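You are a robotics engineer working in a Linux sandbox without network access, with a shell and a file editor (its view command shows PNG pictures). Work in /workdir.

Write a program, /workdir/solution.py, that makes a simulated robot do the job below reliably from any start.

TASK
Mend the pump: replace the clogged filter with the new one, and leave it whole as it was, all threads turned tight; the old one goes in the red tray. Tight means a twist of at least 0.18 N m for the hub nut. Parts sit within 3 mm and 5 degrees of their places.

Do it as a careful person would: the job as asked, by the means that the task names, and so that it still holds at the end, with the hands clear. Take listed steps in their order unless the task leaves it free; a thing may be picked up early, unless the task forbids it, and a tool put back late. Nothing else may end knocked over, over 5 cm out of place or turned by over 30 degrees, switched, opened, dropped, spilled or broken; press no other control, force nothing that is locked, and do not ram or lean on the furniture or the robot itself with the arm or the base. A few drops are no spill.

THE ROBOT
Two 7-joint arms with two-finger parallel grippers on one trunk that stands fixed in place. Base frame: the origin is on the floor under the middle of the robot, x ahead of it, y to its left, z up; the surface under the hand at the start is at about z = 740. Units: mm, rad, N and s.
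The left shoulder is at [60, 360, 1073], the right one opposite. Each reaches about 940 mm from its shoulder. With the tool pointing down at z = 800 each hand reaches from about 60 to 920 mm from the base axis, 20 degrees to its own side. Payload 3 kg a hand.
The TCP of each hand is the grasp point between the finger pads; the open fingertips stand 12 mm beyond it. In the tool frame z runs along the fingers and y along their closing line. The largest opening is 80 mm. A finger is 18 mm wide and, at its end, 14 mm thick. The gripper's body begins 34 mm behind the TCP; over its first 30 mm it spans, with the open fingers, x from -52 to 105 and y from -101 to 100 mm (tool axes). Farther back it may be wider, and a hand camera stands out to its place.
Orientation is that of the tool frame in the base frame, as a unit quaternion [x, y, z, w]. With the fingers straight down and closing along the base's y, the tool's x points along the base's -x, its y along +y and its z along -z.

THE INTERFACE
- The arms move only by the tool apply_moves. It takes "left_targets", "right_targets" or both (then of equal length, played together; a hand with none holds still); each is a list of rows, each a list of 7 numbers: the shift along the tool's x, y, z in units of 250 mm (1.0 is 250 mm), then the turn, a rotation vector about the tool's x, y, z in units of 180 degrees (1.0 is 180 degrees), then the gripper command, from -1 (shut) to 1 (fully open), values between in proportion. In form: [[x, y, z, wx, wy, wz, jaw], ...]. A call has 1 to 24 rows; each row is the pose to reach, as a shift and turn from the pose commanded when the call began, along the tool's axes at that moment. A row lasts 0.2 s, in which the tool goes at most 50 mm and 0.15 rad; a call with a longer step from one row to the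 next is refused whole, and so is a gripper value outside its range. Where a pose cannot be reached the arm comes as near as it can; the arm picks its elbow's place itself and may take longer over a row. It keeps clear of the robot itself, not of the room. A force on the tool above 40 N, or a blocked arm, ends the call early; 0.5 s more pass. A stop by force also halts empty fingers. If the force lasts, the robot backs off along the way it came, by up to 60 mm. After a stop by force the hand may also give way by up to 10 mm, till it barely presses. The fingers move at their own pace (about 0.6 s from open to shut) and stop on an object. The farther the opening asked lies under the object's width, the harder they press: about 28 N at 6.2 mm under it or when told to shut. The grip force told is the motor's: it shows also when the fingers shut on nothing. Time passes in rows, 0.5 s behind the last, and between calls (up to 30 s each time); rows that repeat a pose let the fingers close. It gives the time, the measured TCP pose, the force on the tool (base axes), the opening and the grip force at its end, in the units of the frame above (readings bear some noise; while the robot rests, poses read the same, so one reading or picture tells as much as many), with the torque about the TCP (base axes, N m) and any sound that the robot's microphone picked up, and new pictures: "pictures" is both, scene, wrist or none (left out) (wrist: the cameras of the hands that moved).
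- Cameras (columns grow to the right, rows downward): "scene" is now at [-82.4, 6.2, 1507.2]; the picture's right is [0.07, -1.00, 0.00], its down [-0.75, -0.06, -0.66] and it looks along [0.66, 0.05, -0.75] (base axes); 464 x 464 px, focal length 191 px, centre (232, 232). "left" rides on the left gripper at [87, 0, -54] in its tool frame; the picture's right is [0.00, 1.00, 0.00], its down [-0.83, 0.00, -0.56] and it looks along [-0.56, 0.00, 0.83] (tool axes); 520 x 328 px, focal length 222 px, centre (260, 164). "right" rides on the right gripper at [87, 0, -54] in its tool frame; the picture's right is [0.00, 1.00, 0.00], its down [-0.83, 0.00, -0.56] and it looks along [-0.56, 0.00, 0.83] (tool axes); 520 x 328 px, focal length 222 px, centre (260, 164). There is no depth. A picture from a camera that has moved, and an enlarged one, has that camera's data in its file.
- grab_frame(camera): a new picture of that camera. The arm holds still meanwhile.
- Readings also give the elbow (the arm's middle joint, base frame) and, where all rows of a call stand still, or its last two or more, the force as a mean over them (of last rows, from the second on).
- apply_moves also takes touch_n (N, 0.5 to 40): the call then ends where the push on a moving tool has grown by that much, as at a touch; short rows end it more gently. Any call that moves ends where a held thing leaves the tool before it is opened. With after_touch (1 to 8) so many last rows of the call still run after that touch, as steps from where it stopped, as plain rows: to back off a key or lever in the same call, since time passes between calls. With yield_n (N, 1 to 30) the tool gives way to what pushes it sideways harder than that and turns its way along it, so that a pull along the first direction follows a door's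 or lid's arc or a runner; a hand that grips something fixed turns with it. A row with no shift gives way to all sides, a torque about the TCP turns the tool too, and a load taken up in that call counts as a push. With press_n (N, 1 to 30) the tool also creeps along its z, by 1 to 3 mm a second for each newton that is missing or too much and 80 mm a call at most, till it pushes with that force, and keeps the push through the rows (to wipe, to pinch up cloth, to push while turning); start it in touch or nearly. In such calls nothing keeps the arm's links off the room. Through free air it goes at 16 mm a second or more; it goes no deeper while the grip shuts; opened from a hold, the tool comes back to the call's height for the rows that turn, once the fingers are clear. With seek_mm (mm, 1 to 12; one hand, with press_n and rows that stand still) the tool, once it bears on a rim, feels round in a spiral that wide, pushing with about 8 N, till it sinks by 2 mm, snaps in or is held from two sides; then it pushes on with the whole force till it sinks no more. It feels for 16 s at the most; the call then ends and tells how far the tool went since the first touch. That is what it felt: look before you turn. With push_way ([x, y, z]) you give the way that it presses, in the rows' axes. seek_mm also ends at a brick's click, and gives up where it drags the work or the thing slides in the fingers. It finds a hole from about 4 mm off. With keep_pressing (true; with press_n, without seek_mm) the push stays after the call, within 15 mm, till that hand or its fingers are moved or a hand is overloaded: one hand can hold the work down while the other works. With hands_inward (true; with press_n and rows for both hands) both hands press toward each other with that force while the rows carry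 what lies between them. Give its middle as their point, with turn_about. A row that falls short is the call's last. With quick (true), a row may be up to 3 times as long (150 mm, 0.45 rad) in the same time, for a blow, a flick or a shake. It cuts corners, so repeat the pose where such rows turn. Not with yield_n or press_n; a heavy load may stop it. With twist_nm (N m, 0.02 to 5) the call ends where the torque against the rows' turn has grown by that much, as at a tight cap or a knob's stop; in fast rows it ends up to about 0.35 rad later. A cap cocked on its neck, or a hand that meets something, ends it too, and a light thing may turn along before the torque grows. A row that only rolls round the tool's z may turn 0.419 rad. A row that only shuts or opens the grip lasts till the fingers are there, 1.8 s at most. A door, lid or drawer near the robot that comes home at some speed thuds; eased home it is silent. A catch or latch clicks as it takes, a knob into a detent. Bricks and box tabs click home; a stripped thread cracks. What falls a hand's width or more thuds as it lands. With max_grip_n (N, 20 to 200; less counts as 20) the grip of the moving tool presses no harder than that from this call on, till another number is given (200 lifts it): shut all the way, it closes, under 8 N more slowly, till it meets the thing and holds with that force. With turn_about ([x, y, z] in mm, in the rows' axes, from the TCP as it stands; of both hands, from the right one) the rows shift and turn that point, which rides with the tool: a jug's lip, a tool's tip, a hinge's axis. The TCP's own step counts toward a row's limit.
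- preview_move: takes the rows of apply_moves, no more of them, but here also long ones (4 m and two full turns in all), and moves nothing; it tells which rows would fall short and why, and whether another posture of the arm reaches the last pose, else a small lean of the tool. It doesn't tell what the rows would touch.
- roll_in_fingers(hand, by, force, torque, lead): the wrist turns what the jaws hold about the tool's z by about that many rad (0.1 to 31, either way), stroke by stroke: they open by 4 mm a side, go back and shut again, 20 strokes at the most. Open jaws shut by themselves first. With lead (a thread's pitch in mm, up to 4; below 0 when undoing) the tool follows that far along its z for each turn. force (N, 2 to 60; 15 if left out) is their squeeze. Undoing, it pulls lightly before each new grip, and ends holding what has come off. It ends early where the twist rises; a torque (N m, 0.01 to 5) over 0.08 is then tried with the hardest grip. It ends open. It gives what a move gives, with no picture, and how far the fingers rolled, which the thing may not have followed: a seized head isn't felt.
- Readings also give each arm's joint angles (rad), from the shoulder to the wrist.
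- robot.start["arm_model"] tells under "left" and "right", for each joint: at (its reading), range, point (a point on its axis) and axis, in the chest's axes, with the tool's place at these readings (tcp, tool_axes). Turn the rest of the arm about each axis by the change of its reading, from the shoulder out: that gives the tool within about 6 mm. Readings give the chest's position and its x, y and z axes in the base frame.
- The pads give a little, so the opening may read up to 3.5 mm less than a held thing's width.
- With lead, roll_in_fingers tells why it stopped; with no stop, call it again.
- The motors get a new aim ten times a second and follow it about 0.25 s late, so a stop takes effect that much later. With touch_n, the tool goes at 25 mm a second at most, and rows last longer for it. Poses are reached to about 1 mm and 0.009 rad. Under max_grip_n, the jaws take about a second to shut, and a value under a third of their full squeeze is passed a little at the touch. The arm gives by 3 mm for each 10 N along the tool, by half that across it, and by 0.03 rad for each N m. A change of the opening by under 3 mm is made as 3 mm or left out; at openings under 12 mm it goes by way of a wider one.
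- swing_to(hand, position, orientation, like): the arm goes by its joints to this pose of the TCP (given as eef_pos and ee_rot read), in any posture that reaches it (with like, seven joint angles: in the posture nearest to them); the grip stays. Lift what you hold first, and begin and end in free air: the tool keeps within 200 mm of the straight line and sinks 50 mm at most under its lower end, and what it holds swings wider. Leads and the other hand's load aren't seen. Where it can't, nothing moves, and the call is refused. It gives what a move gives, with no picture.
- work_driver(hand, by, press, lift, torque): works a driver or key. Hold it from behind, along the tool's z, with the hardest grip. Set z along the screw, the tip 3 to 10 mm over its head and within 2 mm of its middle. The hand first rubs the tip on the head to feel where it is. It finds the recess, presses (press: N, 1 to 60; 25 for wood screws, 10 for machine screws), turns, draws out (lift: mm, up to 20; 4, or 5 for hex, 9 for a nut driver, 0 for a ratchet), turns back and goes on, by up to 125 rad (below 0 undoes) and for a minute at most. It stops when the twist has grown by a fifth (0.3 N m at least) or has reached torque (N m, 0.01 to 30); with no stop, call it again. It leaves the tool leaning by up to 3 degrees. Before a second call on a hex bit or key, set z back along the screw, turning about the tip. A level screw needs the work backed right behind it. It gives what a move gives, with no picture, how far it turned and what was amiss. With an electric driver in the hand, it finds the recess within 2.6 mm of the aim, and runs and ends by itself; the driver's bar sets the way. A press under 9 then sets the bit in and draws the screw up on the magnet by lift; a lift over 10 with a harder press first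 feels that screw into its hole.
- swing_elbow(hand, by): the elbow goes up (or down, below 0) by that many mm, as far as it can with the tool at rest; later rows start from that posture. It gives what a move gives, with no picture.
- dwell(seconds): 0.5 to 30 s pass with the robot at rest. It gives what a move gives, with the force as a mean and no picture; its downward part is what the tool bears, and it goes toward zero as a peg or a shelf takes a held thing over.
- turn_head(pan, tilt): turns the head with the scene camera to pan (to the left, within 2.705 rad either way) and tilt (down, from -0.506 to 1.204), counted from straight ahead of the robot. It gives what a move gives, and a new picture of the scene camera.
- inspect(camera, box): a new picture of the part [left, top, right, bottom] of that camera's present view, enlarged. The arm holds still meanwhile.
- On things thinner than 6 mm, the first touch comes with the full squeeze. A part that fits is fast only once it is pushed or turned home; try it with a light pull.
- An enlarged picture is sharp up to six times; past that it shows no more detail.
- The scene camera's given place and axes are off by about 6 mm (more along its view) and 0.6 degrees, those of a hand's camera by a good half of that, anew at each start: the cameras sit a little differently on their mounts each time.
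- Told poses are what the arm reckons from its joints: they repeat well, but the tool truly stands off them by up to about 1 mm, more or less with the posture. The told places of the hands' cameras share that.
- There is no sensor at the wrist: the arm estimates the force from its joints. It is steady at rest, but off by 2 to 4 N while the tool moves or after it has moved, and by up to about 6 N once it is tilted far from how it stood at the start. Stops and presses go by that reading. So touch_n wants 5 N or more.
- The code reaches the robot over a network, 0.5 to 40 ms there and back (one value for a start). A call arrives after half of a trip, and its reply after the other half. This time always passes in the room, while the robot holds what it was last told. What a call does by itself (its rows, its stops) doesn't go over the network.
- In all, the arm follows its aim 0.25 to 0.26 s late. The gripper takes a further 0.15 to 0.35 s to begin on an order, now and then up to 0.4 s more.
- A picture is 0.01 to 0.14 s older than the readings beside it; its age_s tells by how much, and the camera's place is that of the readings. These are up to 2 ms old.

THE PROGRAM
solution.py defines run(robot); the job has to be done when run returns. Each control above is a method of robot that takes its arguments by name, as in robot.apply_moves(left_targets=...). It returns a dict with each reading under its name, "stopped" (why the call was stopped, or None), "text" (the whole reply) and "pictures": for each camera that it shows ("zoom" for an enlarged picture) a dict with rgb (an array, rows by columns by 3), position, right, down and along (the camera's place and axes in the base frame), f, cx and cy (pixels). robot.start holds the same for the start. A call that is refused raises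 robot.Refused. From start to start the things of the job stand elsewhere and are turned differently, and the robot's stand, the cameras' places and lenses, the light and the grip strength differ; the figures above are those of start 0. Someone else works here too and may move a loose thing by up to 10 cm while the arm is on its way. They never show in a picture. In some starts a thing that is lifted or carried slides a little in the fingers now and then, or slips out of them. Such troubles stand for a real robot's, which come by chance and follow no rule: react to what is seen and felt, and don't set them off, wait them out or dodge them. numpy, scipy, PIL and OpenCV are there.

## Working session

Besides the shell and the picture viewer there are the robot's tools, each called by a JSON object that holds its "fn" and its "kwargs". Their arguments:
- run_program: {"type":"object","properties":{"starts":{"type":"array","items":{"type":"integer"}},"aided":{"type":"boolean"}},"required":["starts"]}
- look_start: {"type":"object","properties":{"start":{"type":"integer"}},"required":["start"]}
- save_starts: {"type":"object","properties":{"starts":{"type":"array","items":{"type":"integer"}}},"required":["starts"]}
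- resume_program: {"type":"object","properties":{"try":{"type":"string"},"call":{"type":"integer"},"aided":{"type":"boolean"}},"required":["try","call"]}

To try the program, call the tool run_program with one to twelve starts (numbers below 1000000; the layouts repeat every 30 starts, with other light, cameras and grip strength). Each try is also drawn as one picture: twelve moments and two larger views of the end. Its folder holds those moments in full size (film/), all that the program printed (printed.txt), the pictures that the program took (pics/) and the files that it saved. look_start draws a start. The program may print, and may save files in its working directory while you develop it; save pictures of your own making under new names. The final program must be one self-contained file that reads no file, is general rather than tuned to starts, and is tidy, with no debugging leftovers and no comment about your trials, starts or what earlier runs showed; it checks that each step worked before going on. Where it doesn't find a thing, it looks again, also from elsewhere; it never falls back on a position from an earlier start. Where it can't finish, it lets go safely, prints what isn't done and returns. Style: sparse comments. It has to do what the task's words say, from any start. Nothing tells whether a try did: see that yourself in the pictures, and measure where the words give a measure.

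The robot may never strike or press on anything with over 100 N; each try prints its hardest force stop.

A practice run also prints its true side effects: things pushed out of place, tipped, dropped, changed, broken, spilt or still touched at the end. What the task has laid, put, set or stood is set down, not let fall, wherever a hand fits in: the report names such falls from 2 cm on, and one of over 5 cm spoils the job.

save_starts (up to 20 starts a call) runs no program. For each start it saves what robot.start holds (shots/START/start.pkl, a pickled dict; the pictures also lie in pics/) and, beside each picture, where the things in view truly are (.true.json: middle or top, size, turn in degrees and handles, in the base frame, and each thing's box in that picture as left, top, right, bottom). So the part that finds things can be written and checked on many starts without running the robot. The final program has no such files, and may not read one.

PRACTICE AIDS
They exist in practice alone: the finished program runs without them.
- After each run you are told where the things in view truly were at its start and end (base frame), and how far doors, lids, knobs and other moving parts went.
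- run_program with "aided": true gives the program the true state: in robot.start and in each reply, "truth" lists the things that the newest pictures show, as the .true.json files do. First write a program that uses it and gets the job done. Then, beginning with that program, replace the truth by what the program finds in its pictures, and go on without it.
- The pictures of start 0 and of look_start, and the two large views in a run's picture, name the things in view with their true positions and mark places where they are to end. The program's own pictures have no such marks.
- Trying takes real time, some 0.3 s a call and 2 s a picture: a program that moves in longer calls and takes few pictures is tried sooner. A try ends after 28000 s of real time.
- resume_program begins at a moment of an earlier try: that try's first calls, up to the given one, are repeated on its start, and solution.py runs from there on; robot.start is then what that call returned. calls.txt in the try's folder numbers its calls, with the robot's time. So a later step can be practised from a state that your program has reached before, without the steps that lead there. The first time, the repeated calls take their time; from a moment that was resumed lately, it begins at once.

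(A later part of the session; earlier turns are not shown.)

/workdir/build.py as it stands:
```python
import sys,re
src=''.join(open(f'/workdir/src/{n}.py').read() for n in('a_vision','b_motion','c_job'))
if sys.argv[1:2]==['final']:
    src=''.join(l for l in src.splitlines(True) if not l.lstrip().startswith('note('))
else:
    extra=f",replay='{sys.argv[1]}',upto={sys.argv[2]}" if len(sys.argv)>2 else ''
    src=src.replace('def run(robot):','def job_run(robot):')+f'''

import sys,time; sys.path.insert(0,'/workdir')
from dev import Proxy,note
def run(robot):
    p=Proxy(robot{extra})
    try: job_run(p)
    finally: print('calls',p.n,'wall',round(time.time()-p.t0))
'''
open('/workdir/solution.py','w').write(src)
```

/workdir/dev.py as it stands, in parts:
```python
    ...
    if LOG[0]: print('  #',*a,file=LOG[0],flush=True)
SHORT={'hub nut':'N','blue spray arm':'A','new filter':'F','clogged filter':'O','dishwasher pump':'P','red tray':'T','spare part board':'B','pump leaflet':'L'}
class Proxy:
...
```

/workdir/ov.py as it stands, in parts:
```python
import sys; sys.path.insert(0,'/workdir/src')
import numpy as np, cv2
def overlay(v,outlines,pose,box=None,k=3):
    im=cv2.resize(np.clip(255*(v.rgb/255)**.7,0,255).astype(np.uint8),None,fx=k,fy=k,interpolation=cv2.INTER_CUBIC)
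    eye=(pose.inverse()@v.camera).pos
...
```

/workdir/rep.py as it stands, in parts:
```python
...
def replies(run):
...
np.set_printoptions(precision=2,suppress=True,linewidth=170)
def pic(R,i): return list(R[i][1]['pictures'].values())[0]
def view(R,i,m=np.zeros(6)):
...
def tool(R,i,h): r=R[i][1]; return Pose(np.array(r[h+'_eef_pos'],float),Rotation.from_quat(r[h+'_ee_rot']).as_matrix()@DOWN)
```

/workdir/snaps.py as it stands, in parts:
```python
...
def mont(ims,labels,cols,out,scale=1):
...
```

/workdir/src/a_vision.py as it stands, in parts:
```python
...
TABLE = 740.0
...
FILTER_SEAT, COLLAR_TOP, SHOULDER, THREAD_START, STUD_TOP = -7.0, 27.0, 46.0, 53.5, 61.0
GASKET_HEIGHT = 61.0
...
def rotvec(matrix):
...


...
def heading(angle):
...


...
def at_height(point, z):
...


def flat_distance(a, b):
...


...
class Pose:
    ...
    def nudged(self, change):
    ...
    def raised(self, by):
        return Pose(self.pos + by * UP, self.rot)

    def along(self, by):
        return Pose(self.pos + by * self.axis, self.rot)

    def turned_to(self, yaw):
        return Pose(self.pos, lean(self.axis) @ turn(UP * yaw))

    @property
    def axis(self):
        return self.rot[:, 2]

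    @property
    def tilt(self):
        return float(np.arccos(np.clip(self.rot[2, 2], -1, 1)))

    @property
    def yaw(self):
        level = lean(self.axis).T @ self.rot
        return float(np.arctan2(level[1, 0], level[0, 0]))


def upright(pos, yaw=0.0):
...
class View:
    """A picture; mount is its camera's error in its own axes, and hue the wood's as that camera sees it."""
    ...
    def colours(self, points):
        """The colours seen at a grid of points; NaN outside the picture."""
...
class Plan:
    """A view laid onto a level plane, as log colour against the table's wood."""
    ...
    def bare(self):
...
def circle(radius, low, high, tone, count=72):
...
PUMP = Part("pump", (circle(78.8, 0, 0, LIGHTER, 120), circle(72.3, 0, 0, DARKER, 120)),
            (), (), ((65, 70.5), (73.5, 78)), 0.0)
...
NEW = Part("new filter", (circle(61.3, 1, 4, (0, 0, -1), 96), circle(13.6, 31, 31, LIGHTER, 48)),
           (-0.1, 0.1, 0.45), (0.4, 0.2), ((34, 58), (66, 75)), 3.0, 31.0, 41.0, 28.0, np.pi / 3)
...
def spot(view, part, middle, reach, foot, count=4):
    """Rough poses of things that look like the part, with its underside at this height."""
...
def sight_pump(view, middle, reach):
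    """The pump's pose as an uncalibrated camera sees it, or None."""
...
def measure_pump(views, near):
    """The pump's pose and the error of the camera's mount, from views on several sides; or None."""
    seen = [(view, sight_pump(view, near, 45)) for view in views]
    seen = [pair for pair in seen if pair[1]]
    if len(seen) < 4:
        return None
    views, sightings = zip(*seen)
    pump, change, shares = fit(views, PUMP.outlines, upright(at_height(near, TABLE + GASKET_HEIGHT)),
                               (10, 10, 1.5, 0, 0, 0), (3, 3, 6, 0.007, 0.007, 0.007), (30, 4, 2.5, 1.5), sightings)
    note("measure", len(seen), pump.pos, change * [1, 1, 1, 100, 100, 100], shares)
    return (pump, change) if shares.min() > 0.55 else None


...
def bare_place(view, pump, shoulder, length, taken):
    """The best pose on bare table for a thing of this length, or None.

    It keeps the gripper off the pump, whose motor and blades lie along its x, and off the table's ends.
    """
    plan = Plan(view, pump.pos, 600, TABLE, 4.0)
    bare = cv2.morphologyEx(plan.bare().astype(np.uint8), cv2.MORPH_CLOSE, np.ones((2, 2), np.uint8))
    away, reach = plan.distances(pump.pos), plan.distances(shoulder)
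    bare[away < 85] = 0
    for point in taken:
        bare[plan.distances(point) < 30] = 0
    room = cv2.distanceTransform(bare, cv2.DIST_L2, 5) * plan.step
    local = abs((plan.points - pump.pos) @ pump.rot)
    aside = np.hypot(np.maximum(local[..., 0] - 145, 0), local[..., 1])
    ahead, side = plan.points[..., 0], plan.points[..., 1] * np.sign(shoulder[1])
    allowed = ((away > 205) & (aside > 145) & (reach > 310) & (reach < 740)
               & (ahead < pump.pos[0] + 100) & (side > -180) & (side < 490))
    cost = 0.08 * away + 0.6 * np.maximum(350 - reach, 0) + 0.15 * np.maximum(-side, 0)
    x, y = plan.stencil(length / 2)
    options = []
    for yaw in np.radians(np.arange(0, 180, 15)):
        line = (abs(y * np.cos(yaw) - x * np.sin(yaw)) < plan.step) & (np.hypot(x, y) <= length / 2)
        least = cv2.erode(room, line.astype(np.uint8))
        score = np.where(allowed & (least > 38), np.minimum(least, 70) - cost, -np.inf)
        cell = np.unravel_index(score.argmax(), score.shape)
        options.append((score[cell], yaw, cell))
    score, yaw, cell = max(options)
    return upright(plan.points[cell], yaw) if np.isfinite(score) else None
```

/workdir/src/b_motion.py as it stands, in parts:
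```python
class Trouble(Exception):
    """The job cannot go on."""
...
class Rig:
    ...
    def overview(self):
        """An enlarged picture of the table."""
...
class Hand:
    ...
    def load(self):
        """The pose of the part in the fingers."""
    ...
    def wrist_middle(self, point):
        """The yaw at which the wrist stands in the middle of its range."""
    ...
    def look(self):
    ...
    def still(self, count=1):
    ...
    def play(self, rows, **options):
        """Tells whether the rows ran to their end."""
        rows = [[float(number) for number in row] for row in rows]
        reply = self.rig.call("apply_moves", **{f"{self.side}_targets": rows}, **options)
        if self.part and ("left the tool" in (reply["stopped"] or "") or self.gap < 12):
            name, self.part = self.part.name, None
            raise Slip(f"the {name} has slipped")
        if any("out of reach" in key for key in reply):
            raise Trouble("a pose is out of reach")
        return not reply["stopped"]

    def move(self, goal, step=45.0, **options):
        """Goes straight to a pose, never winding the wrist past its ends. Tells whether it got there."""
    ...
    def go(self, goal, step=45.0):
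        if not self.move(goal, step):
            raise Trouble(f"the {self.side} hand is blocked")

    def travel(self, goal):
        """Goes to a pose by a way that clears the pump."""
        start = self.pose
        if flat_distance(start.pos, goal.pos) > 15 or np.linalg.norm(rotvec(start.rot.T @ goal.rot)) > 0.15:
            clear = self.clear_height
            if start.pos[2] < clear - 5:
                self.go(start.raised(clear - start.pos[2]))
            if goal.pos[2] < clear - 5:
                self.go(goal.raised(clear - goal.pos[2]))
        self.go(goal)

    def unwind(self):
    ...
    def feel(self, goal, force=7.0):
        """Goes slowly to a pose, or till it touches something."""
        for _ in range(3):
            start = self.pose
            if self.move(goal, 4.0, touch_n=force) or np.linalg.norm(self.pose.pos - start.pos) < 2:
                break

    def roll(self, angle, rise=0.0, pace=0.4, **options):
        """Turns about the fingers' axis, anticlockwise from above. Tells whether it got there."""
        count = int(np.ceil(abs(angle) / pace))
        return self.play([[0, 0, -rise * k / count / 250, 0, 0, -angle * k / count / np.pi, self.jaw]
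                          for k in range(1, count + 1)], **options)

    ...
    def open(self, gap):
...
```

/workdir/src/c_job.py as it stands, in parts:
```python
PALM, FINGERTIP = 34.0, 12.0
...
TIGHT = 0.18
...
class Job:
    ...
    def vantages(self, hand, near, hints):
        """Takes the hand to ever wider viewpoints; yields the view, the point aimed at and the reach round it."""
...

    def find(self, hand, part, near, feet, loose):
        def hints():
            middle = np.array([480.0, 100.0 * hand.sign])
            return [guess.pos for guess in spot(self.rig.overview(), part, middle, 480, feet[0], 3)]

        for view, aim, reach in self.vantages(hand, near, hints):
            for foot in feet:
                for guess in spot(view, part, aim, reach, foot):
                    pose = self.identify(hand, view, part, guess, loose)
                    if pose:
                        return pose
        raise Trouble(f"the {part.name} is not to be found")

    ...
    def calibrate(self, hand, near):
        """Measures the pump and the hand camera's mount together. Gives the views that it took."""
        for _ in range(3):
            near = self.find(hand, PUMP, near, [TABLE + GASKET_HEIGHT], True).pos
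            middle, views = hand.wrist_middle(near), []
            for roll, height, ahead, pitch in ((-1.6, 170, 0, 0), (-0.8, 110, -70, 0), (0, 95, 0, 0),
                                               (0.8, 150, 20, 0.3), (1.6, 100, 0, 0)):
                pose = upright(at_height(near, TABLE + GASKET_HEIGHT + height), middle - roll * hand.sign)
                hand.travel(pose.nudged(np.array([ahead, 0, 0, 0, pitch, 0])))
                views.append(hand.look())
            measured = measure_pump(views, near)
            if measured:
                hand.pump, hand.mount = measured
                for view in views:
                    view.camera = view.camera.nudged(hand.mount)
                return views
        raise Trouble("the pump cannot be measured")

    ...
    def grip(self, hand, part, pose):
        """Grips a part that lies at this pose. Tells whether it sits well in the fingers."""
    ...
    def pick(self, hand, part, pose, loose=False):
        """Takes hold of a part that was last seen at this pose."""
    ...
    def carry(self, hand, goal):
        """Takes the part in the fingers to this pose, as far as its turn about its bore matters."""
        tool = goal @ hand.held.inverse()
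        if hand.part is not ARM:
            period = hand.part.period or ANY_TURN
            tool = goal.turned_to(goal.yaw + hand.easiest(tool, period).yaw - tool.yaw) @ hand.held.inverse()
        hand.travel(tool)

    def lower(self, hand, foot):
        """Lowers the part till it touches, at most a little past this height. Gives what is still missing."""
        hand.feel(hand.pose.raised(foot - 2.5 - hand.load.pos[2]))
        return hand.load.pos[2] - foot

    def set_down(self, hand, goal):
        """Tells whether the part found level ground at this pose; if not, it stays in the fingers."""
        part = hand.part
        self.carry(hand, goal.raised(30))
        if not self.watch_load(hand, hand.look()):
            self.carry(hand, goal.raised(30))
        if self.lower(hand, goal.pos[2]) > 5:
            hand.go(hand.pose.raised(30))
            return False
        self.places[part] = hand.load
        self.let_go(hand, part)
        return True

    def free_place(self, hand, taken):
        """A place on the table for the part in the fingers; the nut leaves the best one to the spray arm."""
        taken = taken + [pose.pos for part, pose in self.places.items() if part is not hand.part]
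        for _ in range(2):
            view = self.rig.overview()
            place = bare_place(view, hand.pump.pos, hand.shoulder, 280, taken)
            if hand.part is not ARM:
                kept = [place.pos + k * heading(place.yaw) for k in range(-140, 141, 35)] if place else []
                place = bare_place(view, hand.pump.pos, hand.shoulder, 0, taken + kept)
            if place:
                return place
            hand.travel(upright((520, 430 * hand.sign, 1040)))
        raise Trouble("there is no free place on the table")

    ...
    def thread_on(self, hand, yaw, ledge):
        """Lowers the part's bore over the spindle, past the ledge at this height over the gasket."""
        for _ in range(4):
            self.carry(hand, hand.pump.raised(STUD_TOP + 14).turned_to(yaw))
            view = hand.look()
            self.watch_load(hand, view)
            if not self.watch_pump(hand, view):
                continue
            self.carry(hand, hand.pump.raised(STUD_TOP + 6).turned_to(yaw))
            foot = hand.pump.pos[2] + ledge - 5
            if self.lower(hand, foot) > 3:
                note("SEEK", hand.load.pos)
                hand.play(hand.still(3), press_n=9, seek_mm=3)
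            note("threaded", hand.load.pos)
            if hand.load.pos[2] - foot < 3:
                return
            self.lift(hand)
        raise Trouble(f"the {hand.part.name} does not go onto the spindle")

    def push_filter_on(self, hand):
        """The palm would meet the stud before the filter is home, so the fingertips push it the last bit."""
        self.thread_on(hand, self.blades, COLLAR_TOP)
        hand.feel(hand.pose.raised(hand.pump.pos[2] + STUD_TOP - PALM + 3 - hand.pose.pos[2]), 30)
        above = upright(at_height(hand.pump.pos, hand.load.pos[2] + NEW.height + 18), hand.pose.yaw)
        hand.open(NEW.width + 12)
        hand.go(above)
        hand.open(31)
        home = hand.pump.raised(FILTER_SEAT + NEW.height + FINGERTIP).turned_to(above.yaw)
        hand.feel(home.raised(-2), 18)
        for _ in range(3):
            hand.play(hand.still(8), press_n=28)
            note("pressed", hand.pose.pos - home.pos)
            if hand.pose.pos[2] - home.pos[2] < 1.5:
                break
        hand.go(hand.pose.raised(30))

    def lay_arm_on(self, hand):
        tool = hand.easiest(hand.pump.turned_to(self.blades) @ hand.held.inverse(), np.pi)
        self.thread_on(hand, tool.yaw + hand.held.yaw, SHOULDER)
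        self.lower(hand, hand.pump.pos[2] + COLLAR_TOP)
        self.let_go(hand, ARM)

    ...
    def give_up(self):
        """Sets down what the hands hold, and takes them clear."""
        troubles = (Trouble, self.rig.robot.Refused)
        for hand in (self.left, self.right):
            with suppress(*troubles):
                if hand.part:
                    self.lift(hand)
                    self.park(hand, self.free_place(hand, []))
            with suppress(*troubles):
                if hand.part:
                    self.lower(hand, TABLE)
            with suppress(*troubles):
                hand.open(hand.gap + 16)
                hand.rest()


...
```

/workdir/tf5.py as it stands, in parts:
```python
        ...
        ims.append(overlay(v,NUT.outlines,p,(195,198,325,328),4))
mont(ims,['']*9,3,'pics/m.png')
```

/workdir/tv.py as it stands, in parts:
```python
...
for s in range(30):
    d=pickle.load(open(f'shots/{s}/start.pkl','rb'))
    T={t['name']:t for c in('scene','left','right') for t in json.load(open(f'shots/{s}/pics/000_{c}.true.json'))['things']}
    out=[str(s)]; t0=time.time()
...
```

```bash
cd /workdir; sed -i 's/(10, 10, 1.5, 0, 0, 0), (3, 3, 6/(10, 10, 0.7, 0, 0, 0), (3, 3, 6/' src/a_vision.py; cat > tp.py <<'E'
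from rep import *
import json,time
ims=[]; sh=np.array([60,-360.,0])
def show(v,c,yaw,tag):
    p=Plan(v,np.array([550,-130.]),520,TABLE,4)
    im=np.nan_to_num(v.colours(p.points)).astype(np.uint8)
    w=cv2.morphologyEx(p.bare().astype(np.uint8),cv2.MORPH_CLOSE,np.ones((2,2),np.uint8))
    im[cv2.morphologyEx(w,cv2.MORPH_GRADIENT,np.ones((2,2),np.uint8))>0]=(0,255,0)
    P=upright(c,yaw); px=lambda q:(int((q[1]+650)/4),int((q[0]-30)/4))
    A=bare_place(v,P,sh,280,[]); pts=[A.pos+k*heading(A.yaw) for k in range(-140,141,35)] if A else []
    N=bare_place(v,P,sh,0,pts)
    if A: cv2.line(im,px(pts[0]),px(pts[-1]),(0,0,255),7)
    if N: cv2.circle(im,px(N.pos),4,(0,0,0),-1)
    print(tag,*[(q.pos[:2].round(),round(flat_distance(q.pos,sh))) if q else None for q in (A,N)])
    ims.append(im[::-1,::-1])
for s in range(30):
    d=pickle.load(open(f'shots/{s}/start.pkl','rb'))
    T={t['name']:t for c in('scene','left','right') for t in json.load(open(f'shots/{s}/pics/000_{c}.true.json'))['things']}
    show(View(d['pictures']['scene']),np.array(T['hub nut']['centre'],float),np.radians(T['blue spray arm']['yaw']),s)
for s in (1,4,5,6,8):
    R=replies(f'017_start{s}'); i=[k for k in range(len(R)) if R[k][0]=='inspect'][1]
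    T={t['name']:t for t in R[0][1]['truth']}
    show(view(R,i),np.array(T['hub nut']['centre'],float),np.radians(T['blue spray arm']['yaw']),f'r{s}')
mont(ims,[str(i) for i in range(35)],7,'pics/m.png')
E
python3 tp.py | paste - - 
```

```text
0 (array([392.,  -1.]), 489) (array([ 476., -225.]), 437)	1 (array([ 330., -123.]), 359) (array([366.,  85.]), 540)
2 (array([284., -50.]), 382) (array([ 404., -170.]), 393)	3 (array([390., -53.]), 451) (array([ 426., -289.]), 373)
4 (array([423.,   0.]), 511) (array([323.,  12.]), 456)	5 (array([334., -24.]), 434) (array([ 414., -268.]), 366)
6 (array([477., -89.]), 497) (array([ 621., -217.]), 579)	7 (array([382., -49.]), 448) (array([ 406., -285.]), 354)
8 (array([445., -62.]), 487) (array([ 493., -290.]), 439)	9 (array([374.,   0.]), 478) (array([ 654., -172.]), 623)
10 (array([277., -85.]), 350) (array([ 385., -221.]), 353)	11 (array([ 432., -106.]), 450) (array([424.,  14.]), 522)
12 (array([310.,   1.]), 439) (array([ 438., -231.]), 399)	13 (array([341.,   0.]), 457) (array([ 429., -224.]), 393)
14 (array([337.,  -1.]), 453) (array([ 677., -173.]), 645)	15 (array([295., -99.]), 351) (array([ 391., -211.]), 363)
16 (array([395., -21.]), 477) (array([ 695., -181.]), 660)	17 (array([444.,  -7.]), 522) (array([ 688., -187.]), 651)
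18 (array([417., -94.]), 445) (array([ 393., -250.]), 351)	19 (array([496., -56.]), 532) (array([ 784., -212.]), 739)
20 (array([341.,  16.]), 469) (array([ 497., -344.]), 437)	21 (array([431., -39.]), 491) (array([ 407., -195.]), 384)
22 (array([379.,  -3.]), 479) (array([455., -79.]), 485)	23 (array([503., -50.]), 541) (array([ 415., -102.]), 439)
24 (array([356.,   0.]), 466) (array([ 672., -120.]), 657)	25 (array([404., -96.]), 434) (array([ 572., -228.]), 529)
26 (array([375., -19.]), 464) (array([ 507., -183.]), 481)	27 (array([ 376., -187.]), 360) (array([412.,  21.]), 519)
28 (array([444., -25.]), 510) (array([368., -89.]), 410)	29 (array([317., -77.]), 382) (array([ 449., -293.]), 395)
r1 (array([ 330., -123.]), 359) (array([366.,  85.]), 540)	r4 (array([427.,   0.]), 514) (array([323.,   0.]), 446)
r5 (array([334., -24.]), 434) (array([ 414., -268.]), 366)	r6 (array([477., -89.]), 497) (array([ 617., -217.]), 575)
r8 (array([445., -62.]), 487) (array([ 493., -290.]), 439)	
```

View /workdir/pics/m.png

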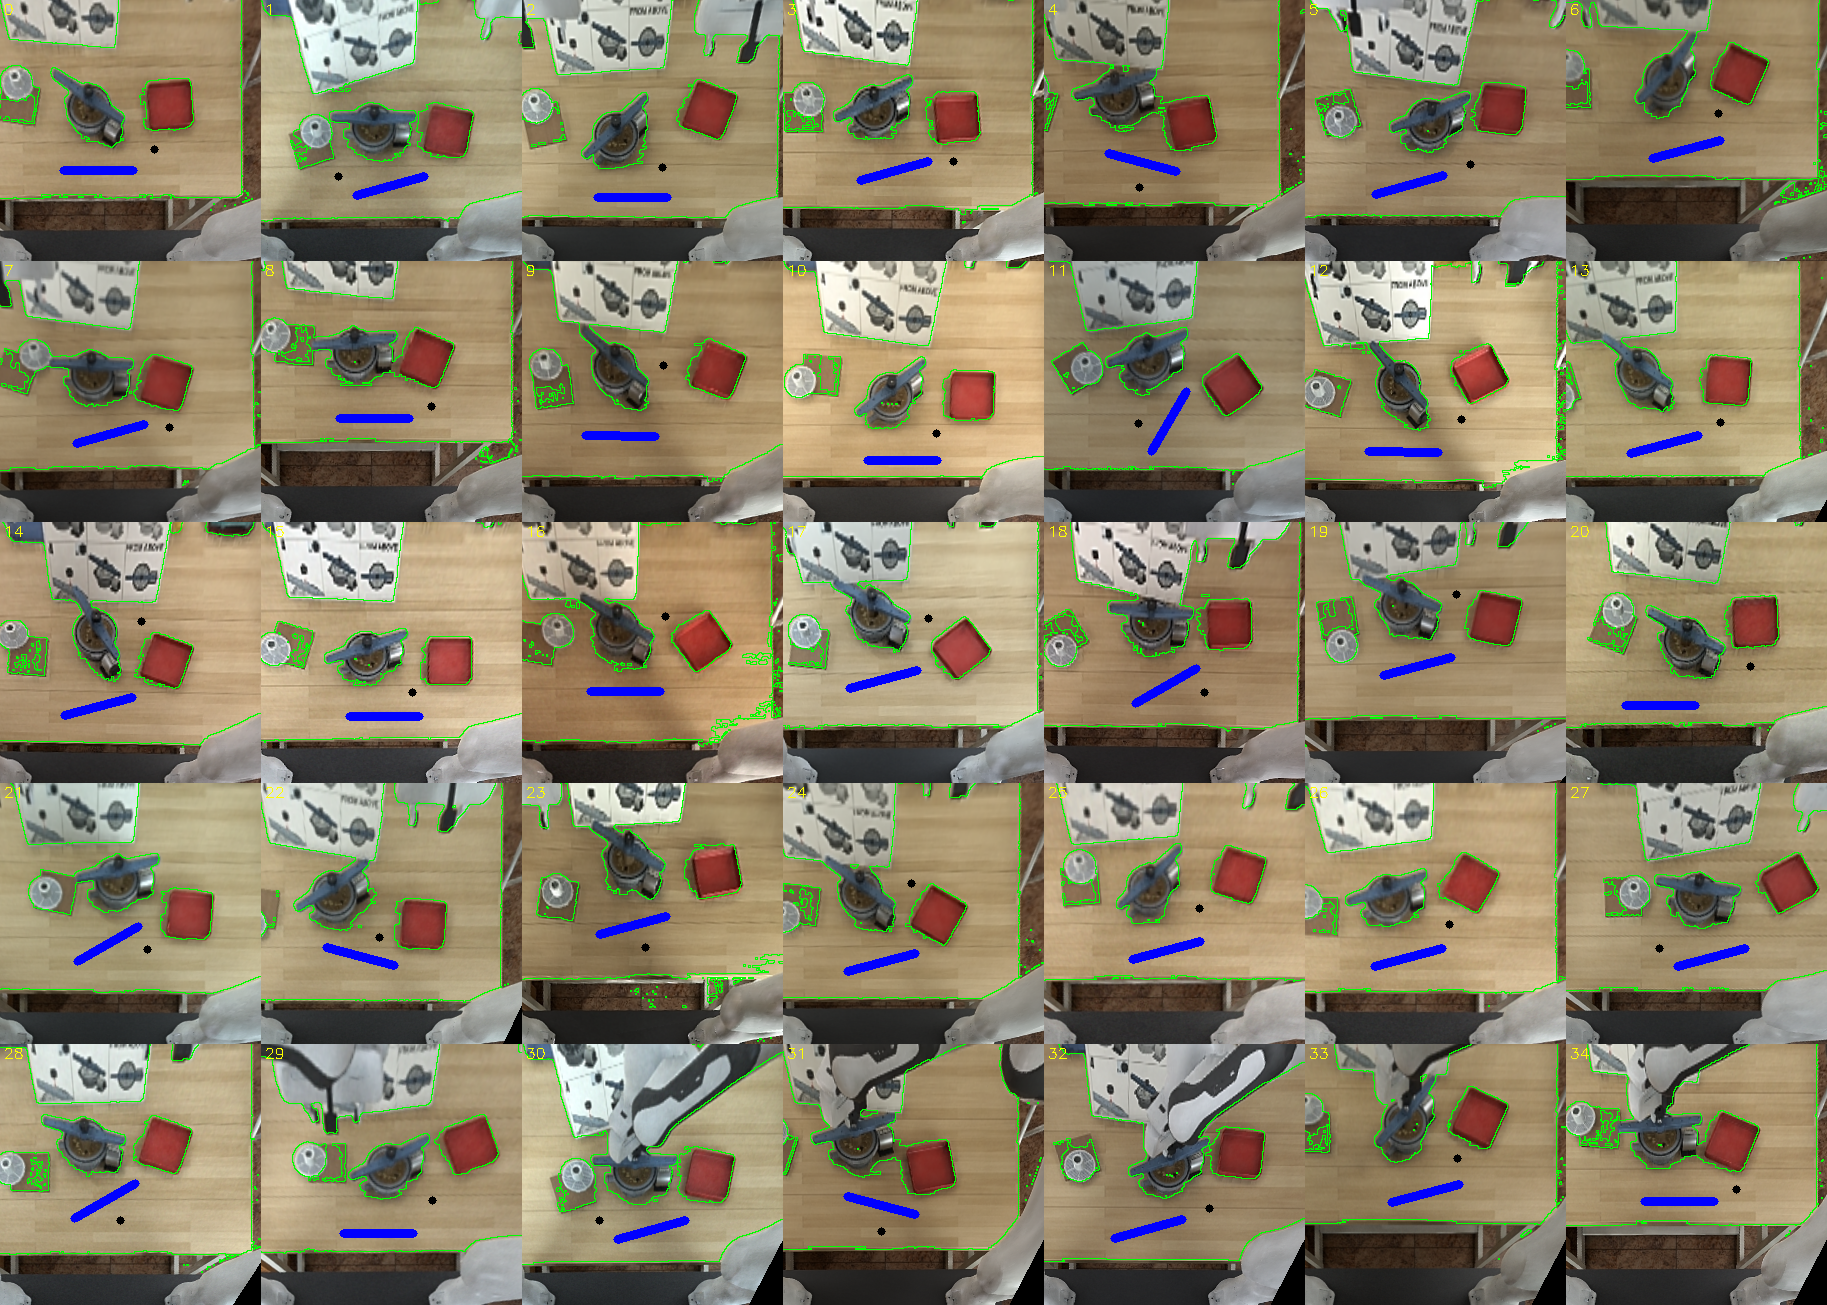

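```bash
cd /workdir; python3 - <<'E'
s=open('src/a_vision.py').read()
s=s.replace('''    allowed = ((away > 205) & (aside > 145) & (reach > 310) & (reach < 740)
               & (ahead < pump.pos[0] + 100) & (side > -180) & (side < 490))''','''    allowed = ((away > 215) & (aside > 150) & (reach > 310) & (reach < 740)
               & (ahead < pump.pos[0]) & (side > -180) & (side < 490))''')
open('src/a_vision.py','w').write(s)

s=open('src/b_motion.py').read()
s=s.replace('''        if not self.move(goal, step):
            raise Trouble(f"the {self.side} hand is blocked")''','''        if not self.move(goal, step) and not (self.lost_hold and self.move(goal, step)):
            raise Trouble(f"the {self.side} hand is blocked")''')
s=s.replace('''if self.part and ("left the tool" in (reply["stopped"] or "") or self.gap < 12):''','''if self.part and (self.lost_hold or self.gap < 12):''')
s=s.replace('''    @property
    def load(self):''','''    @property
    def lost_hold(self):
        return "left the tool" in (self.rig.readings["stopped"] or "")

    @property
    def load(self):''')
s=s.replace('''        start = self.pose
        if flat_distance(start.pos, goal.pos) > 15 or np.linalg.norm(rotvec(start.rot.T @ goal.rot)) > 0.15:
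            clear = self.clear_height
''','''        start, clear = self.pose, self.clear_height
        if flat_distance(start.pos, goal.pos) > 15 or np.linalg.norm(rotvec(start.rot.T @ goal.rot)) > 0.15:
''')
s=s.replace('''                self.go(goal.raised(clear - goal.pos[2]))
        self.go(goal)
''','''                self.go(goal.raised(clear - goal.pos[2]))
        self.go(goal, 15.0 if goal.pos[2] < clear - 5 else 45.0)
''')
open('src/b_motion.py','w').write(s)

s=open('src/c_job.py').read()
s=s.replace('''        for _ in range(3):
            near = self.find(hand, PUMP, near, [TABLE + GASKET_HEIGHT], True).pos
            middle, views = hand.wrist_middle(near), []
            for roll, height, ahead, pitch in ((-1.6, 170, 0, 0), (-0.8, 110, -70, 0), (0, 95, 0, 0),
                                               (0.8, 150, 20, 0.3), (1.6, 100, 0, 0)):
                pose = upright(at_height(near, TABLE + GASKET_HEIGHT + height), middle - roll * hand.sign)
                hand.travel(pose.nudged(np.array([ahead, 0, 0, 0, pitch, 0])))
                views.append(hand.look())
            measured = measure_pump(views, near)
''','''        for first, aim, reach in self.vantages(hand, near, lambda: self.hints(hand, PUMP, TABLE + GASKET_HEIGHT)):
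            rough, views = sight_pump(first, aim, reach), []
            if rough is None:
                continue
            for roll, height, ahead, pitch in ((-1.6, 170, 0, 0), (-0.8, 110, -70, 0), (0, 95, 0, 0),
                                               (0.8, 150, 20, 0.3), (1.6, 100, 0, 0)):
                pose = upright(at_height(rough.pos, TABLE + GASKET_HEIGHT + height),
                               hand.wrist_middle(rough.pos) - roll * hand.sign)
                hand.travel(pose.nudged(np.array([ahead, 0, 0, 0, pitch, 0])))
                views.append(hand.look())
            measured = measure_pump(views, rough.pos)
''')
s=s.replace('raise Trouble("the pump cannot be measured")','raise Trouble("the pump is not to be found")')
s=s.replace('''    def find(self, hand, part, near, feet, loose):
        def hints():
            middle = np.array([480.0, 100.0 * hand.sign])
            return [guess.pos for guess in spot(self.rig.overview(), part, middle, 480, feet[0], 3)]

        for view, aim, reach in self.vantages(hand, near, hints):
''','''    def hints(self, hand, part, foot):
        """Where the scene camera shows things like this part."""
        middle = np.array([480.0, 100.0 * hand.sign])
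        return [guess.pos for guess in spot(self.rig.overview(), part, middle, 480, foot, 3)]

    def find(self, hand, part, near, feet, loose):
        for view, aim, reach in self.vantages(hand, near, lambda: self.hints(hand, part, feet[0])):
''')
s=s.replace('''        """Takes the part in the fingers to this pose, as far as its turn about its bore matters."""''','''        """Takes the part in the fingers to this pose, up to turns that do not show. Gives the hand's pose."""''')
s=s.replace('''        hand.travel(tool)

    def lower(self, hand, foot):
        """Lowers the part till it touches, at most a little past this height. Gives what is still missing."""
        hand.feel(hand.pose.raised(foot - 2.5 - hand.load.pos[2]))
        return hand.load.pos[2] - foot
''','''        hand.travel(tool)
        return tool

    def lower(self, hand, tool, foot, force=7.0):
        """Lowers the part under this pose till it touches, at most a little past this height.

        Gives what is still missing.
        """
        hand.feel(tool.raised(foot - 2.5 - (tool @ hand.held).pos[2]), force)
        return hand.load.pos[2] - foot
''')
s=s.replace("if self.lower(hand, goal.pos[2]) > 5:","if self.lower(hand, hand.pose, goal.pos[2]) > 5:")
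s=s.replace("self.lower(hand, hand.pump.pos[2] + COLLAR_TOP)","self.lower(hand, hand.pose, hand.pump.pos[2] + COLLAR_TOP)")
s=s.replace("self.lower(hand, TABLE)","self.lower(hand, hand.pose, TABLE)")
s=s.replace('''            self.carry(hand, hand.pump.raised(STUD_TOP + 6).turned_to(yaw))
            foot = hand.pump.pos[2] + ledge - 5
            if self.lower(hand, foot) > 3:
''','''            tool = self.carry(hand, hand.pump.raised(STUD_TOP + 6).turned_to(yaw))
            foot = hand.pump.pos[2] + ledge - 5
            if self.lower(hand, tool, foot) > 3 and self.lower(hand, tool, foot, 15) > 3:
''')
s=s.replace("hand.play(hand.still(3), press_n=9, seek_mm=3)","hand.play(hand.still(3), press_n=9, seek_mm=2.5)")
s=s.replace("hand.load.pos[2] + NEW.height + 18), hand.pose.yaw)","hand.load.pos[2] + NEW.height + FINGERTIP + 12), hand.pose.yaw)")
s=s.replace('''            view = self.rig.overview()
            place = bare_place(view, hand.pump.pos, hand.shoulder, 280, taken)''','''            view, pump = self.rig.overview(), hand.pump.turned_to(self.blades)
            place = bare_place(view, pump, hand.shoulder, 280, taken)''')
s=s.replace("bare_place(view, hand.pump.pos, hand.shoulder, 0,","bare_place(view, pump, hand.shoulder, 0,")
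s=s.replace("hand.travel(upright((520, 430 * hand.sign, 1040)))","hand.travel(upright((520, 400 * hand.sign, 1000)))")
open('src/c_job.py','w').write(s)
E
python3 tp.py | grep None; python3 build.py
cat > sm.sh <<'E'
#!/bin/bash
# summary of the notable lines of runs
for d in "$@"; do echo "== $d: $(head -c 150 runs/$d/printed.txt | head -n 1)"; grep -E "# (SLIP|SEEK|PARKED|IN TRAY|SEATED|TIGHT|pressed|pull|measure)|# load.*(False|None)|# (pump|pick.*|grip.*) None|passed i|blocked|out of reach" runs/$d/log.txt | sed 's/array//g; s/np.float64//g; s/  */ /g' | cut -c1-${W:-130}; done
E
chmod +x sm.sh; ./sm.sh 017_start4 017_start6 017_start8; grep -h "# pick" runs/017_start[468]/log.txt | sed 's/array//g; s/  */ /g'
```

```text
== 017_start4: The pump is mended.
 # measure 5 [623.56 79.31 801.18] [-2.07 -4.6 -3.62 0.43 -0.35 -0.47] [0.75 0.73]
 # pull 6 0.10000000000002274 [5.8, 5.2, -3.2]
 # pull 7 2.8999999999999773 [-1.1, 1.0, -0.9]
 # IN TRAY [-1.53 -3.97 3.95] 0.19259767322869878
 # measure 5 [622.52 79.47 800.9 ] [-2.24 -1.35 -1.65 -0.64 0.14 -0.02] [0.99 0.99]
 # pressed [ 1.64 -0.4 -0. ]
 # SEATED new filter (([ 0.16, -0.02, 0.08]), ([0.24, 3.21]))
 # SEATED spray arm (([0.05, 0.01, 0.88]), ([0.36, 0.19]))
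 # SEEK [623.95 79. 861.5 ]
 # TIGHT [0.23 0.29 0.42 0.37] 0.44
 # SEATED hub nut (([-0.06, 0.04, -0.18]), ([0.13, 0.21]))
== 017_start6: The pump is mended.
 # measure 5 [669.16 -16.6 802.51] [ 3.86 1.19 5.83 0.32 -0.16 -0.01] [0.76 0.74]
 # pull 6 0.0 [0.3, 0.6, -7.3]
 # pull 7 2.400000000000091 [-0.3, 0.3, 0.6]
 # IN TRAY [-4.2 -0.58 5.12] 0.09041664697792215
 # measure 5 [667.44 -17.73 800.87] [ 4.09 -2.96 0.8 0.02 0.05 0.28] [0.99 0.99]
 # pressed [ 0.72 -0.13 0.23]
 # SEATED new filter (([ 0.14, -0.11, -0.15]), ([ 0.13, -3.16]))
 # SEATED spray arm (([0.05, 0.03, 1.03]), ([ 0.36, -0.65]))
 # TIGHT [0.21 0.4 0.35 0.39] 0.29
 # SEATED hub nut (([-0.04, 0.01, -0.2 ]), ([ 0.06, -0.01]))
== 017_start8: The pump is mended.
 # measure 5 [636.57 10.07 801.95] [ 1.3 -0.87 -3.16 0.23 -0.57 0.05] [0.77 0.75]
 # pull 6 0.0 [1.0, 0.0, -7.9]
 # pull 7 2.699999999999932 [0.2, -0.8, 0.0]
 # IN TRAY [-1.24 -0.68 4.47] 0.10035055107782873
 # measure 5 [637.01 10.73 800.56] [-1.41 -2.95 -2.07 0.24 -0.6 0.15] [0.99 0.99]
 # pressed [ 0.11 -0.84 0.44]
 # SEATED new filter (([ 0.13, -0.06, 0.07]), ([0.16, 0.67]))
 # SEATED spray arm (([-0.03, -0.01, 0.4 ]), ([0.2 , 0.36]))
 # TIGHT [0.33 0.23 0.46 0.48] 0.5
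 # SEATED hub nut (([-0.04, 0. , -0.18]), ([ 0.1 , -0.22]))
 # pick new filter [698.27 410.09 749.17] (([698.61, 410.06, 747.7 ]), ([0.05, 6.5 ]))
 # pick spray arm [359.48 56.24 740.08] (([359.58, 56.3 , 740.08]), ([ 0.08, 89.92]))
 # pick hub nut [ 387.47 -204.71 740.1 ] (([ 387.28, -204.94, 740.1 ]), ([ 0.11, 42.45]))
 # pick new filter [770.21 360.86 748.02] (([770.54, 360.92, 746.85]), ([ 6.82, -10.5 ]))
 # pick spray arm [ 520.71 -235.29 741.61] (([ 520.83, -235.29, 741.61]), ([ 0.34, -74.81]))
 # pick hub nut [ 661.46 -445.1 741.4 ] (([ 661.88, -444.87, 741.4 ]), ([0.23, 8.95]))
 # pick new filter [748.61 324.61 747.28] (([748.86, 324.5 , 746.9 ]), ([ 6.92, -22.99]))
 # pick spray arm [ 477.08 -201.61 740.95] (([ 476.51, -201.88, 740.95]), ([ 0.13, 89.79]))
 # pick hub nut [ 584.3 -418.07 740. ] (([ 584.36, -417.32, 740. ]), ([ 0.11, 10.67]))
```

{"fn": "run_program", "kwargs": {"starts": [1,5,7,9,10,11,12,13], "aided": true}}

```text
start 1: the program ran to its end; ended at 383 s after 253 calls; force stops 0; side effects: none; picture: runs/018_start1/film.png
truly, at the start (base frame, mm): dishwasher pump middle [522.0, -70.0, 801.0], turned -90.0 degrees; new filter middle [543.0, 171.0, 763.0], turned -85.0 degrees; blue spray arm middle [522.0, -51.0, 838.0], turned -90.0 degrees; hub nut middle [522.0, -51.0, 857.0], turned -90.0 degrees; clogged filter middle [522.0, -51.0, 809.0], turned -90.0 degrees; dwp scrap top [536.0, -350.0, 744.0], turned -101.0 degrees; red tray middle [536.0, -350.0, 752.0], turned -101.0 degrees; spare part board middle [492.0, 192.0, 744.0], turned -72.0 degrees; pump leaflet middle [852.0, 8.0, 873.0], turned -73.0 degrees
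truly, at the end (base frame, mm): dishwasher pump middle [523.0, -69.0, 801.0], turned -91.0 degrees; new filter middle [524.0, -50.0, 809.0], turned -91.0 degrees; blue spray arm middle [524.0, -50.0, 838.0], turned -92.0 degrees; hub nut middle [523.0, -50.0, 857.0], turned 97.0 degrees; clogged filter middle [536.0, -349.0, 759.0], turned -123.0 degrees; dwp scrap top [536.0, -350.0, 744.0], turned -101.0 degrees; red tray middle [536.0, -350.0, 752.0], turned -101.0 degrees; spare part board middle [492.0, 192.0, 744.0], turned -72.0 degrees; kitchen scale middle [570.0, 755.0, 889.0], turned 90.0 degrees
The pump is mended.
calls 253 wall 563

start 5: the program ran to its end; ended at 376 s after 252 calls; force stops 0; side effects: none; picture: runs/018_start5/film.png
truly, at the start (base frame, mm): dishwasher pump middle [533.0, -114.0, 801.0], turned -68.0 degrees; new filter middle [568.0, 248.0, 763.0], turned 116.0 degrees; blue spray arm middle [526.0, -96.0, 838.0], turned -68.0 degrees; hub nut middle [526.0, -96.0, 857.0], turned -68.0 degrees; clogged filter middle [526.0, -96.0, 809.0], turned -68.0 degrees; dwp scrap top [614.0, -388.0, 744.0], turned -96.0 degrees; spare part board middle [607.0, 257.0, 744.0], turned -73.0 degrees; pump leaflet middle [839.0, -22.0, 873.0], turned -97.0 degrees; red tray middle [614.0, -388.0, 752.0], turned -96.0 degrees
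truly, at the end (base frame, mm): dishwasher pump middle [533.0, -113.0, 801.0], turned -68.0 degrees; new filter middle [526.0, -96.0, 810.0], turned 113.0 degrees; blue spray arm middle [526.0, -95.0, 838.0], turned -68.0 degrees; hub nut middle [526.0, -96.0, 857.0], turned 136.0 degrees; clogged filter middle [613.0, -388.0, 759.0], turned -99.0 degrees; dwp scrap top [614.0, -388.0, 744.0], turned -96.0 degrees; red tray middle [614.0, -388.0, 752.0], turned -96.0 degrees; kitchen scale middle [570.0, 705.0, 889.0], turned 90.0 degrees; spare part board middle [607.0, 257.0, 744.0], turned -73.0 degrees
The pump is mended.
calls 252 wall 564

start 7: the program ran to its end; ended at 386 s after 256 calls; force stops 0; side effects: none; picture: runs/018_start7/film.png
truly, at the start (base frame, mm): dishwasher pump middle [573.0, 4.0, 801.0], turned -93.0 degrees; new filter middle [699.0, 250.0, 762.0], turned 82.0 degrees; blue spray arm middle [574.0, 23.0, 838.0], turned -93.0 degrees; hub nut middle [574.0, 23.0, 857.0], turned -93.0 degrees; clogged filter middle [574.0, 23.0, 809.0], turned -93.0 degrees; dwp scrap top [569.0, -267.0, 744.0], turned -107.0 degrees; spare part board middle [637.0, 330.0, 744.0], turned -110.0 degrees; red tray middle [569.0, -267.0, 752.0], turned -107.0 degrees
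truly, at the end (base frame, mm): dishwasher pump middle [572.0, 4.0, 801.0], turned -93.0 degrees; new filter middle [573.0, 23.0, 810.0], turned 87.0 degrees; blue spray arm middle [573.0, 23.0, 838.0], turned -93.0 degrees; hub nut middle [573.0, 23.0, 857.0], turned 93.0 degrees; clogged filter middle [572.0, -270.0, 759.0], turned -120.0 degrees; dwp scrap top [569.0, -267.0, 744.0], turned -107.0 degrees; red tray middle [569.0, -267.0, 752.0], turned -107.0 degrees; spare part board middle [637.0, 330.0, 744.0], turned -110.0 degrees
The pump is mended.
calls 256 wall 591

start 9: the program ran to its end; ended at 408 s after 279 calls; force stops 0; side effects: none; picture: runs/018_start9/film.png
truly, at the start (base frame, mm): dishwasher pump middle [570.0, 6.0, 801.0], turned -130.0 degrees; new filter middle [640.0, 294.0, 762.0], turned -108.0 degrees; blue spray arm middle [582.0, 20.0, 838.0], turned -130.0 degrees; hub nut middle [582.0, 20.0, 857.0], turned -130.0 degrees; clogged filter middle [582.0, 20.0, 809.0], turned -130.0 degrees; dwp scrap top [606.0, -383.0, 744.0], turned -111.0 degrees; red tray middle [606.0, -383.0, 752.0], turned -111.0 degrees; spare part board middle [552.0, 269.0, 744.0], turned -83.0 degrees; pump leaflet middle [888.0, 20.0, 873.0], turned -97.0 degrees
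truly, at the end (base frame, mm): dishwasher pump middle [570.0, 6.0, 801.0], turned -130.0 degrees; new filter middle [583.0, 20.0, 810.0], turned -130.0 degrees; blue spray arm middle [582.0, 20.0, 838.0], turned -130.0 degrees; hub nut middle [582.0, 20.0, 857.0], turned 53.0 degrees; clogged filter middle [608.0, -382.0, 759.0], turned -172.0 degrees; dwp scrap top [606.0, -383.0, 744.0], turned -111.0 degrees; red tray middle [606.0, -383.0, 752.0], turned -111.0 degrees; spare part board middle [552.0, 269.0, 744.0], turned -83.0 degrees; kitchen scale middle [570.0, 755.0, 889.0], turned 90.0 degrees
The pump is mended.
calls 279 wall 647

start 10: the program ran to its end; ended at 385 s after 256 calls; force stops 0; side effects: none; picture: runs/018_start10/film.png
truly, at the start (base frame, mm): dishwasher pump middle [489.0, -52.0, 801.0], turned -52.0 degrees; new filter middle [574.0, 318.0, 763.0], turned 89.0 degrees; blue spray arm middle [477.0, -37.0, 838.0], turned -52.0 degrees; hub nut middle [477.0, -37.0, 857.0], turned -52.0 degrees; clogged filter middle [477.0, -37.0, 809.0], turned -52.0 degrees; dwp scrap top [513.0, -358.0, 744.0], turned -92.0 degrees; spare part board middle [606.0, 236.0, 744.0], turned -96.0 degrees; red tray middle [513.0, -358.0, 752.0], turned -92.0 degrees; pump leaflet middle [838.0, -1.0, 873.0], turned -98.0 degrees
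truly, at the end (base frame, mm): dishwasher pump middle [488.0, -52.0, 801.0], turned -52.0 degrees; new filter middle [477.0, -38.0, 810.0], turned 69.0 degrees; blue spray arm middle [476.0, -37.0, 838.0], turned -52.0 degrees; hub nut middle [476.0, -38.0, 857.0], turned 142.0 degrees; clogged filter middle [512.0, -357.0, 759.0], turned -95.0 degrees; dwp scrap top [513.0, -358.0, 744.0], turned -92.0 degrees; red tray middle [513.0, -358.0, 752.0], turned -92.0 degrees; spare part board middle [606.0, 236.0, 744.0], turned -96.0 degrees; kitchen scale middle [570.0, 755.0, 889.0], turned 90.0 degrees
The pump is mended.
calls 256 wall 586

start 11: the program ran to its end; ended at 131 s after 81 calls; force stops 1, the hardest at 40 N; side effects: none; picture: runs/018_start11/film.png
truly, at the start (base frame, mm): dishwasher pump middle [631.0, -52.0, 801.0], turned -69.0 degrees; new filter middle [635.0, 204.0, 763.0], turned 110.0 degrees; blue spray arm middle [624.0, -34.0, 838.0], turned -69.0 degrees; hub nut middle [624.0, -34.0, 857.0], turned -69.0 degrees; clogged filter middle [624.0, -34.0, 809.0], turned -69.0 degrees; dwp scrap top [564.0, -369.0, 744.0], turned -54.0 degrees; red tray middle [564.0, -369.0, 752.0], turned -54.0 degrees; spare part board middle [639.0, 241.0, 744.0], turned -58.0 degrees; pump leaflet middle [909.0, 10.0, 873.0], turned -82.0 degrees
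truly, at the end (base frame, mm): dishwasher pump middle [631.0, -51.0, 801.0], turned -69.0 degrees; new filter middle [635.0, 204.0, 763.0], turned 110.0 degrees; blue spray arm middle [624.0, -33.0, 838.0], turned -69.0 degrees; hub nut middle [408.0, -254.0, 749.0], turned 148.0 degrees; clogged filter middle [624.0, -33.0, 809.0], turned -69.0 degrees; dwp scrap top [564.0, -369.0, 744.0], turned -54.0 degrees; red tray middle [564.0, -369.0, 752.0], turned -54.0 degrees; spare part board middle [639.0, 241.0, 744.0], turned -58.0 degrees; kitchen scale middle [620.0, 755.0, 889.0], turned 90.0 degrees
Stopped: row 1 steps farther than a row can; nothing moved. Not done: take the hub nut off; take the spray arm off; put the clogged filter in the red tray; fit the new filter; put the spray arm back; screw the hub nut on tight; take the hands clear.
calls 81 wall 175

start 12: the program ran to its end; ended at 389 s after 260 calls; force stops 0; side effects: none; picture: runs/018_start12/film.png
truly, at the start (base frame, mm): dishwasher pump middle [524.0, 0.0, 801.0], turned -138.0 degrees; new filter middle [549.0, 332.0, 763.0], turned -151.0 degrees; blue spray arm middle [538.0, 13.0, 838.0], turned -138.0 degrees; hub nut middle [538.0, 13.0, 857.0], turned -138.0 degrees; clogged filter middle [538.0, 13.0, 809.0], turned -138.0 degrees; dwp scrap top [615.0, -306.0, 744.0], turned -62.0 degrees; spare part board middle [546.0, 298.0, 744.0], turned -107.0 degrees; red tray middle [615.0, -306.0, 752.0], turned -62.0 degrees; pump leaflet middle [852.0, 113.0, 873.0], turned -86.0 degrees
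truly, at the end (base frame, mm): dishwasher pump middle [524.0, 0.0, 801.0], turned -139.0 degrees; new filter middle [539.0, 12.0, 810.0], turned 165.0 degrees; blue spray arm middle [539.0, 12.0, 838.0], turned -140.0 degrees; hub nut middle [539.0, 12.0, 857.0], turned 61.0 degrees; clogged filter middle [615.0, -304.0, 759.0], turned -171.0 degrees; dwp scrap top [615.0, -306.0, 744.0], turned -62.0 degrees; spare part board middle [546.0, 298.0, 744.0], turned -107.0 degrees; red tray middle [615.0, -306.0, 752.0], turned -62.0 degrees; kitchen scale middle [570.0, 805.0, 889.0], turned 90.0 degrees
The pump is mended.
calls 260 wall 591

start 13: the program ran to its end; ended at 246 s after 166 calls; force stops 1, the hardest at 64 N; side effects: none; picture: runs/018_start13/film.png
truly, at the start (base frame, mm): dishwasher pump middle [558.0, 60.0, 801.0], turned -126.0 degrees; new filter middle [515.0, 400.0, 763.0], turned 120.0 degrees; blue spray arm middle [569.0, 76.0, 838.0], turned -126.0 degrees; hub nut middle [569.0, 76.0, 857.0], turned -126.0 degrees; clogged filter middle [569.0, 76.0, 809.0], turned -126.0 degrees; dwp scrap top [570.0, -273.0, 744.0], turned -95.0 degrees; spare part board middle [562.0, 404.0, 744.0], turned -73.0 degrees; red tray middle [570.0, -273.0, 752.0], turned -95.0 degrees; pump leaflet middle [845.0, 150.0, 873.0], turned -84.0 degrees
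truly, at the end (base frame, mm): dishwasher pump middle [560.0, 64.0, 801.0], turned -127.0 degrees; new filter middle [572.0, 79.0, 810.0], turned 113.0 degrees; blue spray arm middle [338.0, 2.0, 750.0], turned -75.0 degrees; hub nut middle [430.0, -222.0, 749.0], turned 84.0 degrees; clogged filter middle [572.0, -272.0, 759.0], turned -171.0 degrees; dwp scrap top [570.0, -273.0, 744.0], turned -95.0 degrees; spare part board middle [562.0, 404.0, 744.0], turned -73.0 degrees; red tray middle [570.0, -273.0, 752.0], turned -95.0 degrees
Stopped: the left hand is blocked. Not done: fit the new filter; put the spray arm back; screw the hub nut on tight; take the hands clear.
calls 166 wall 305
```

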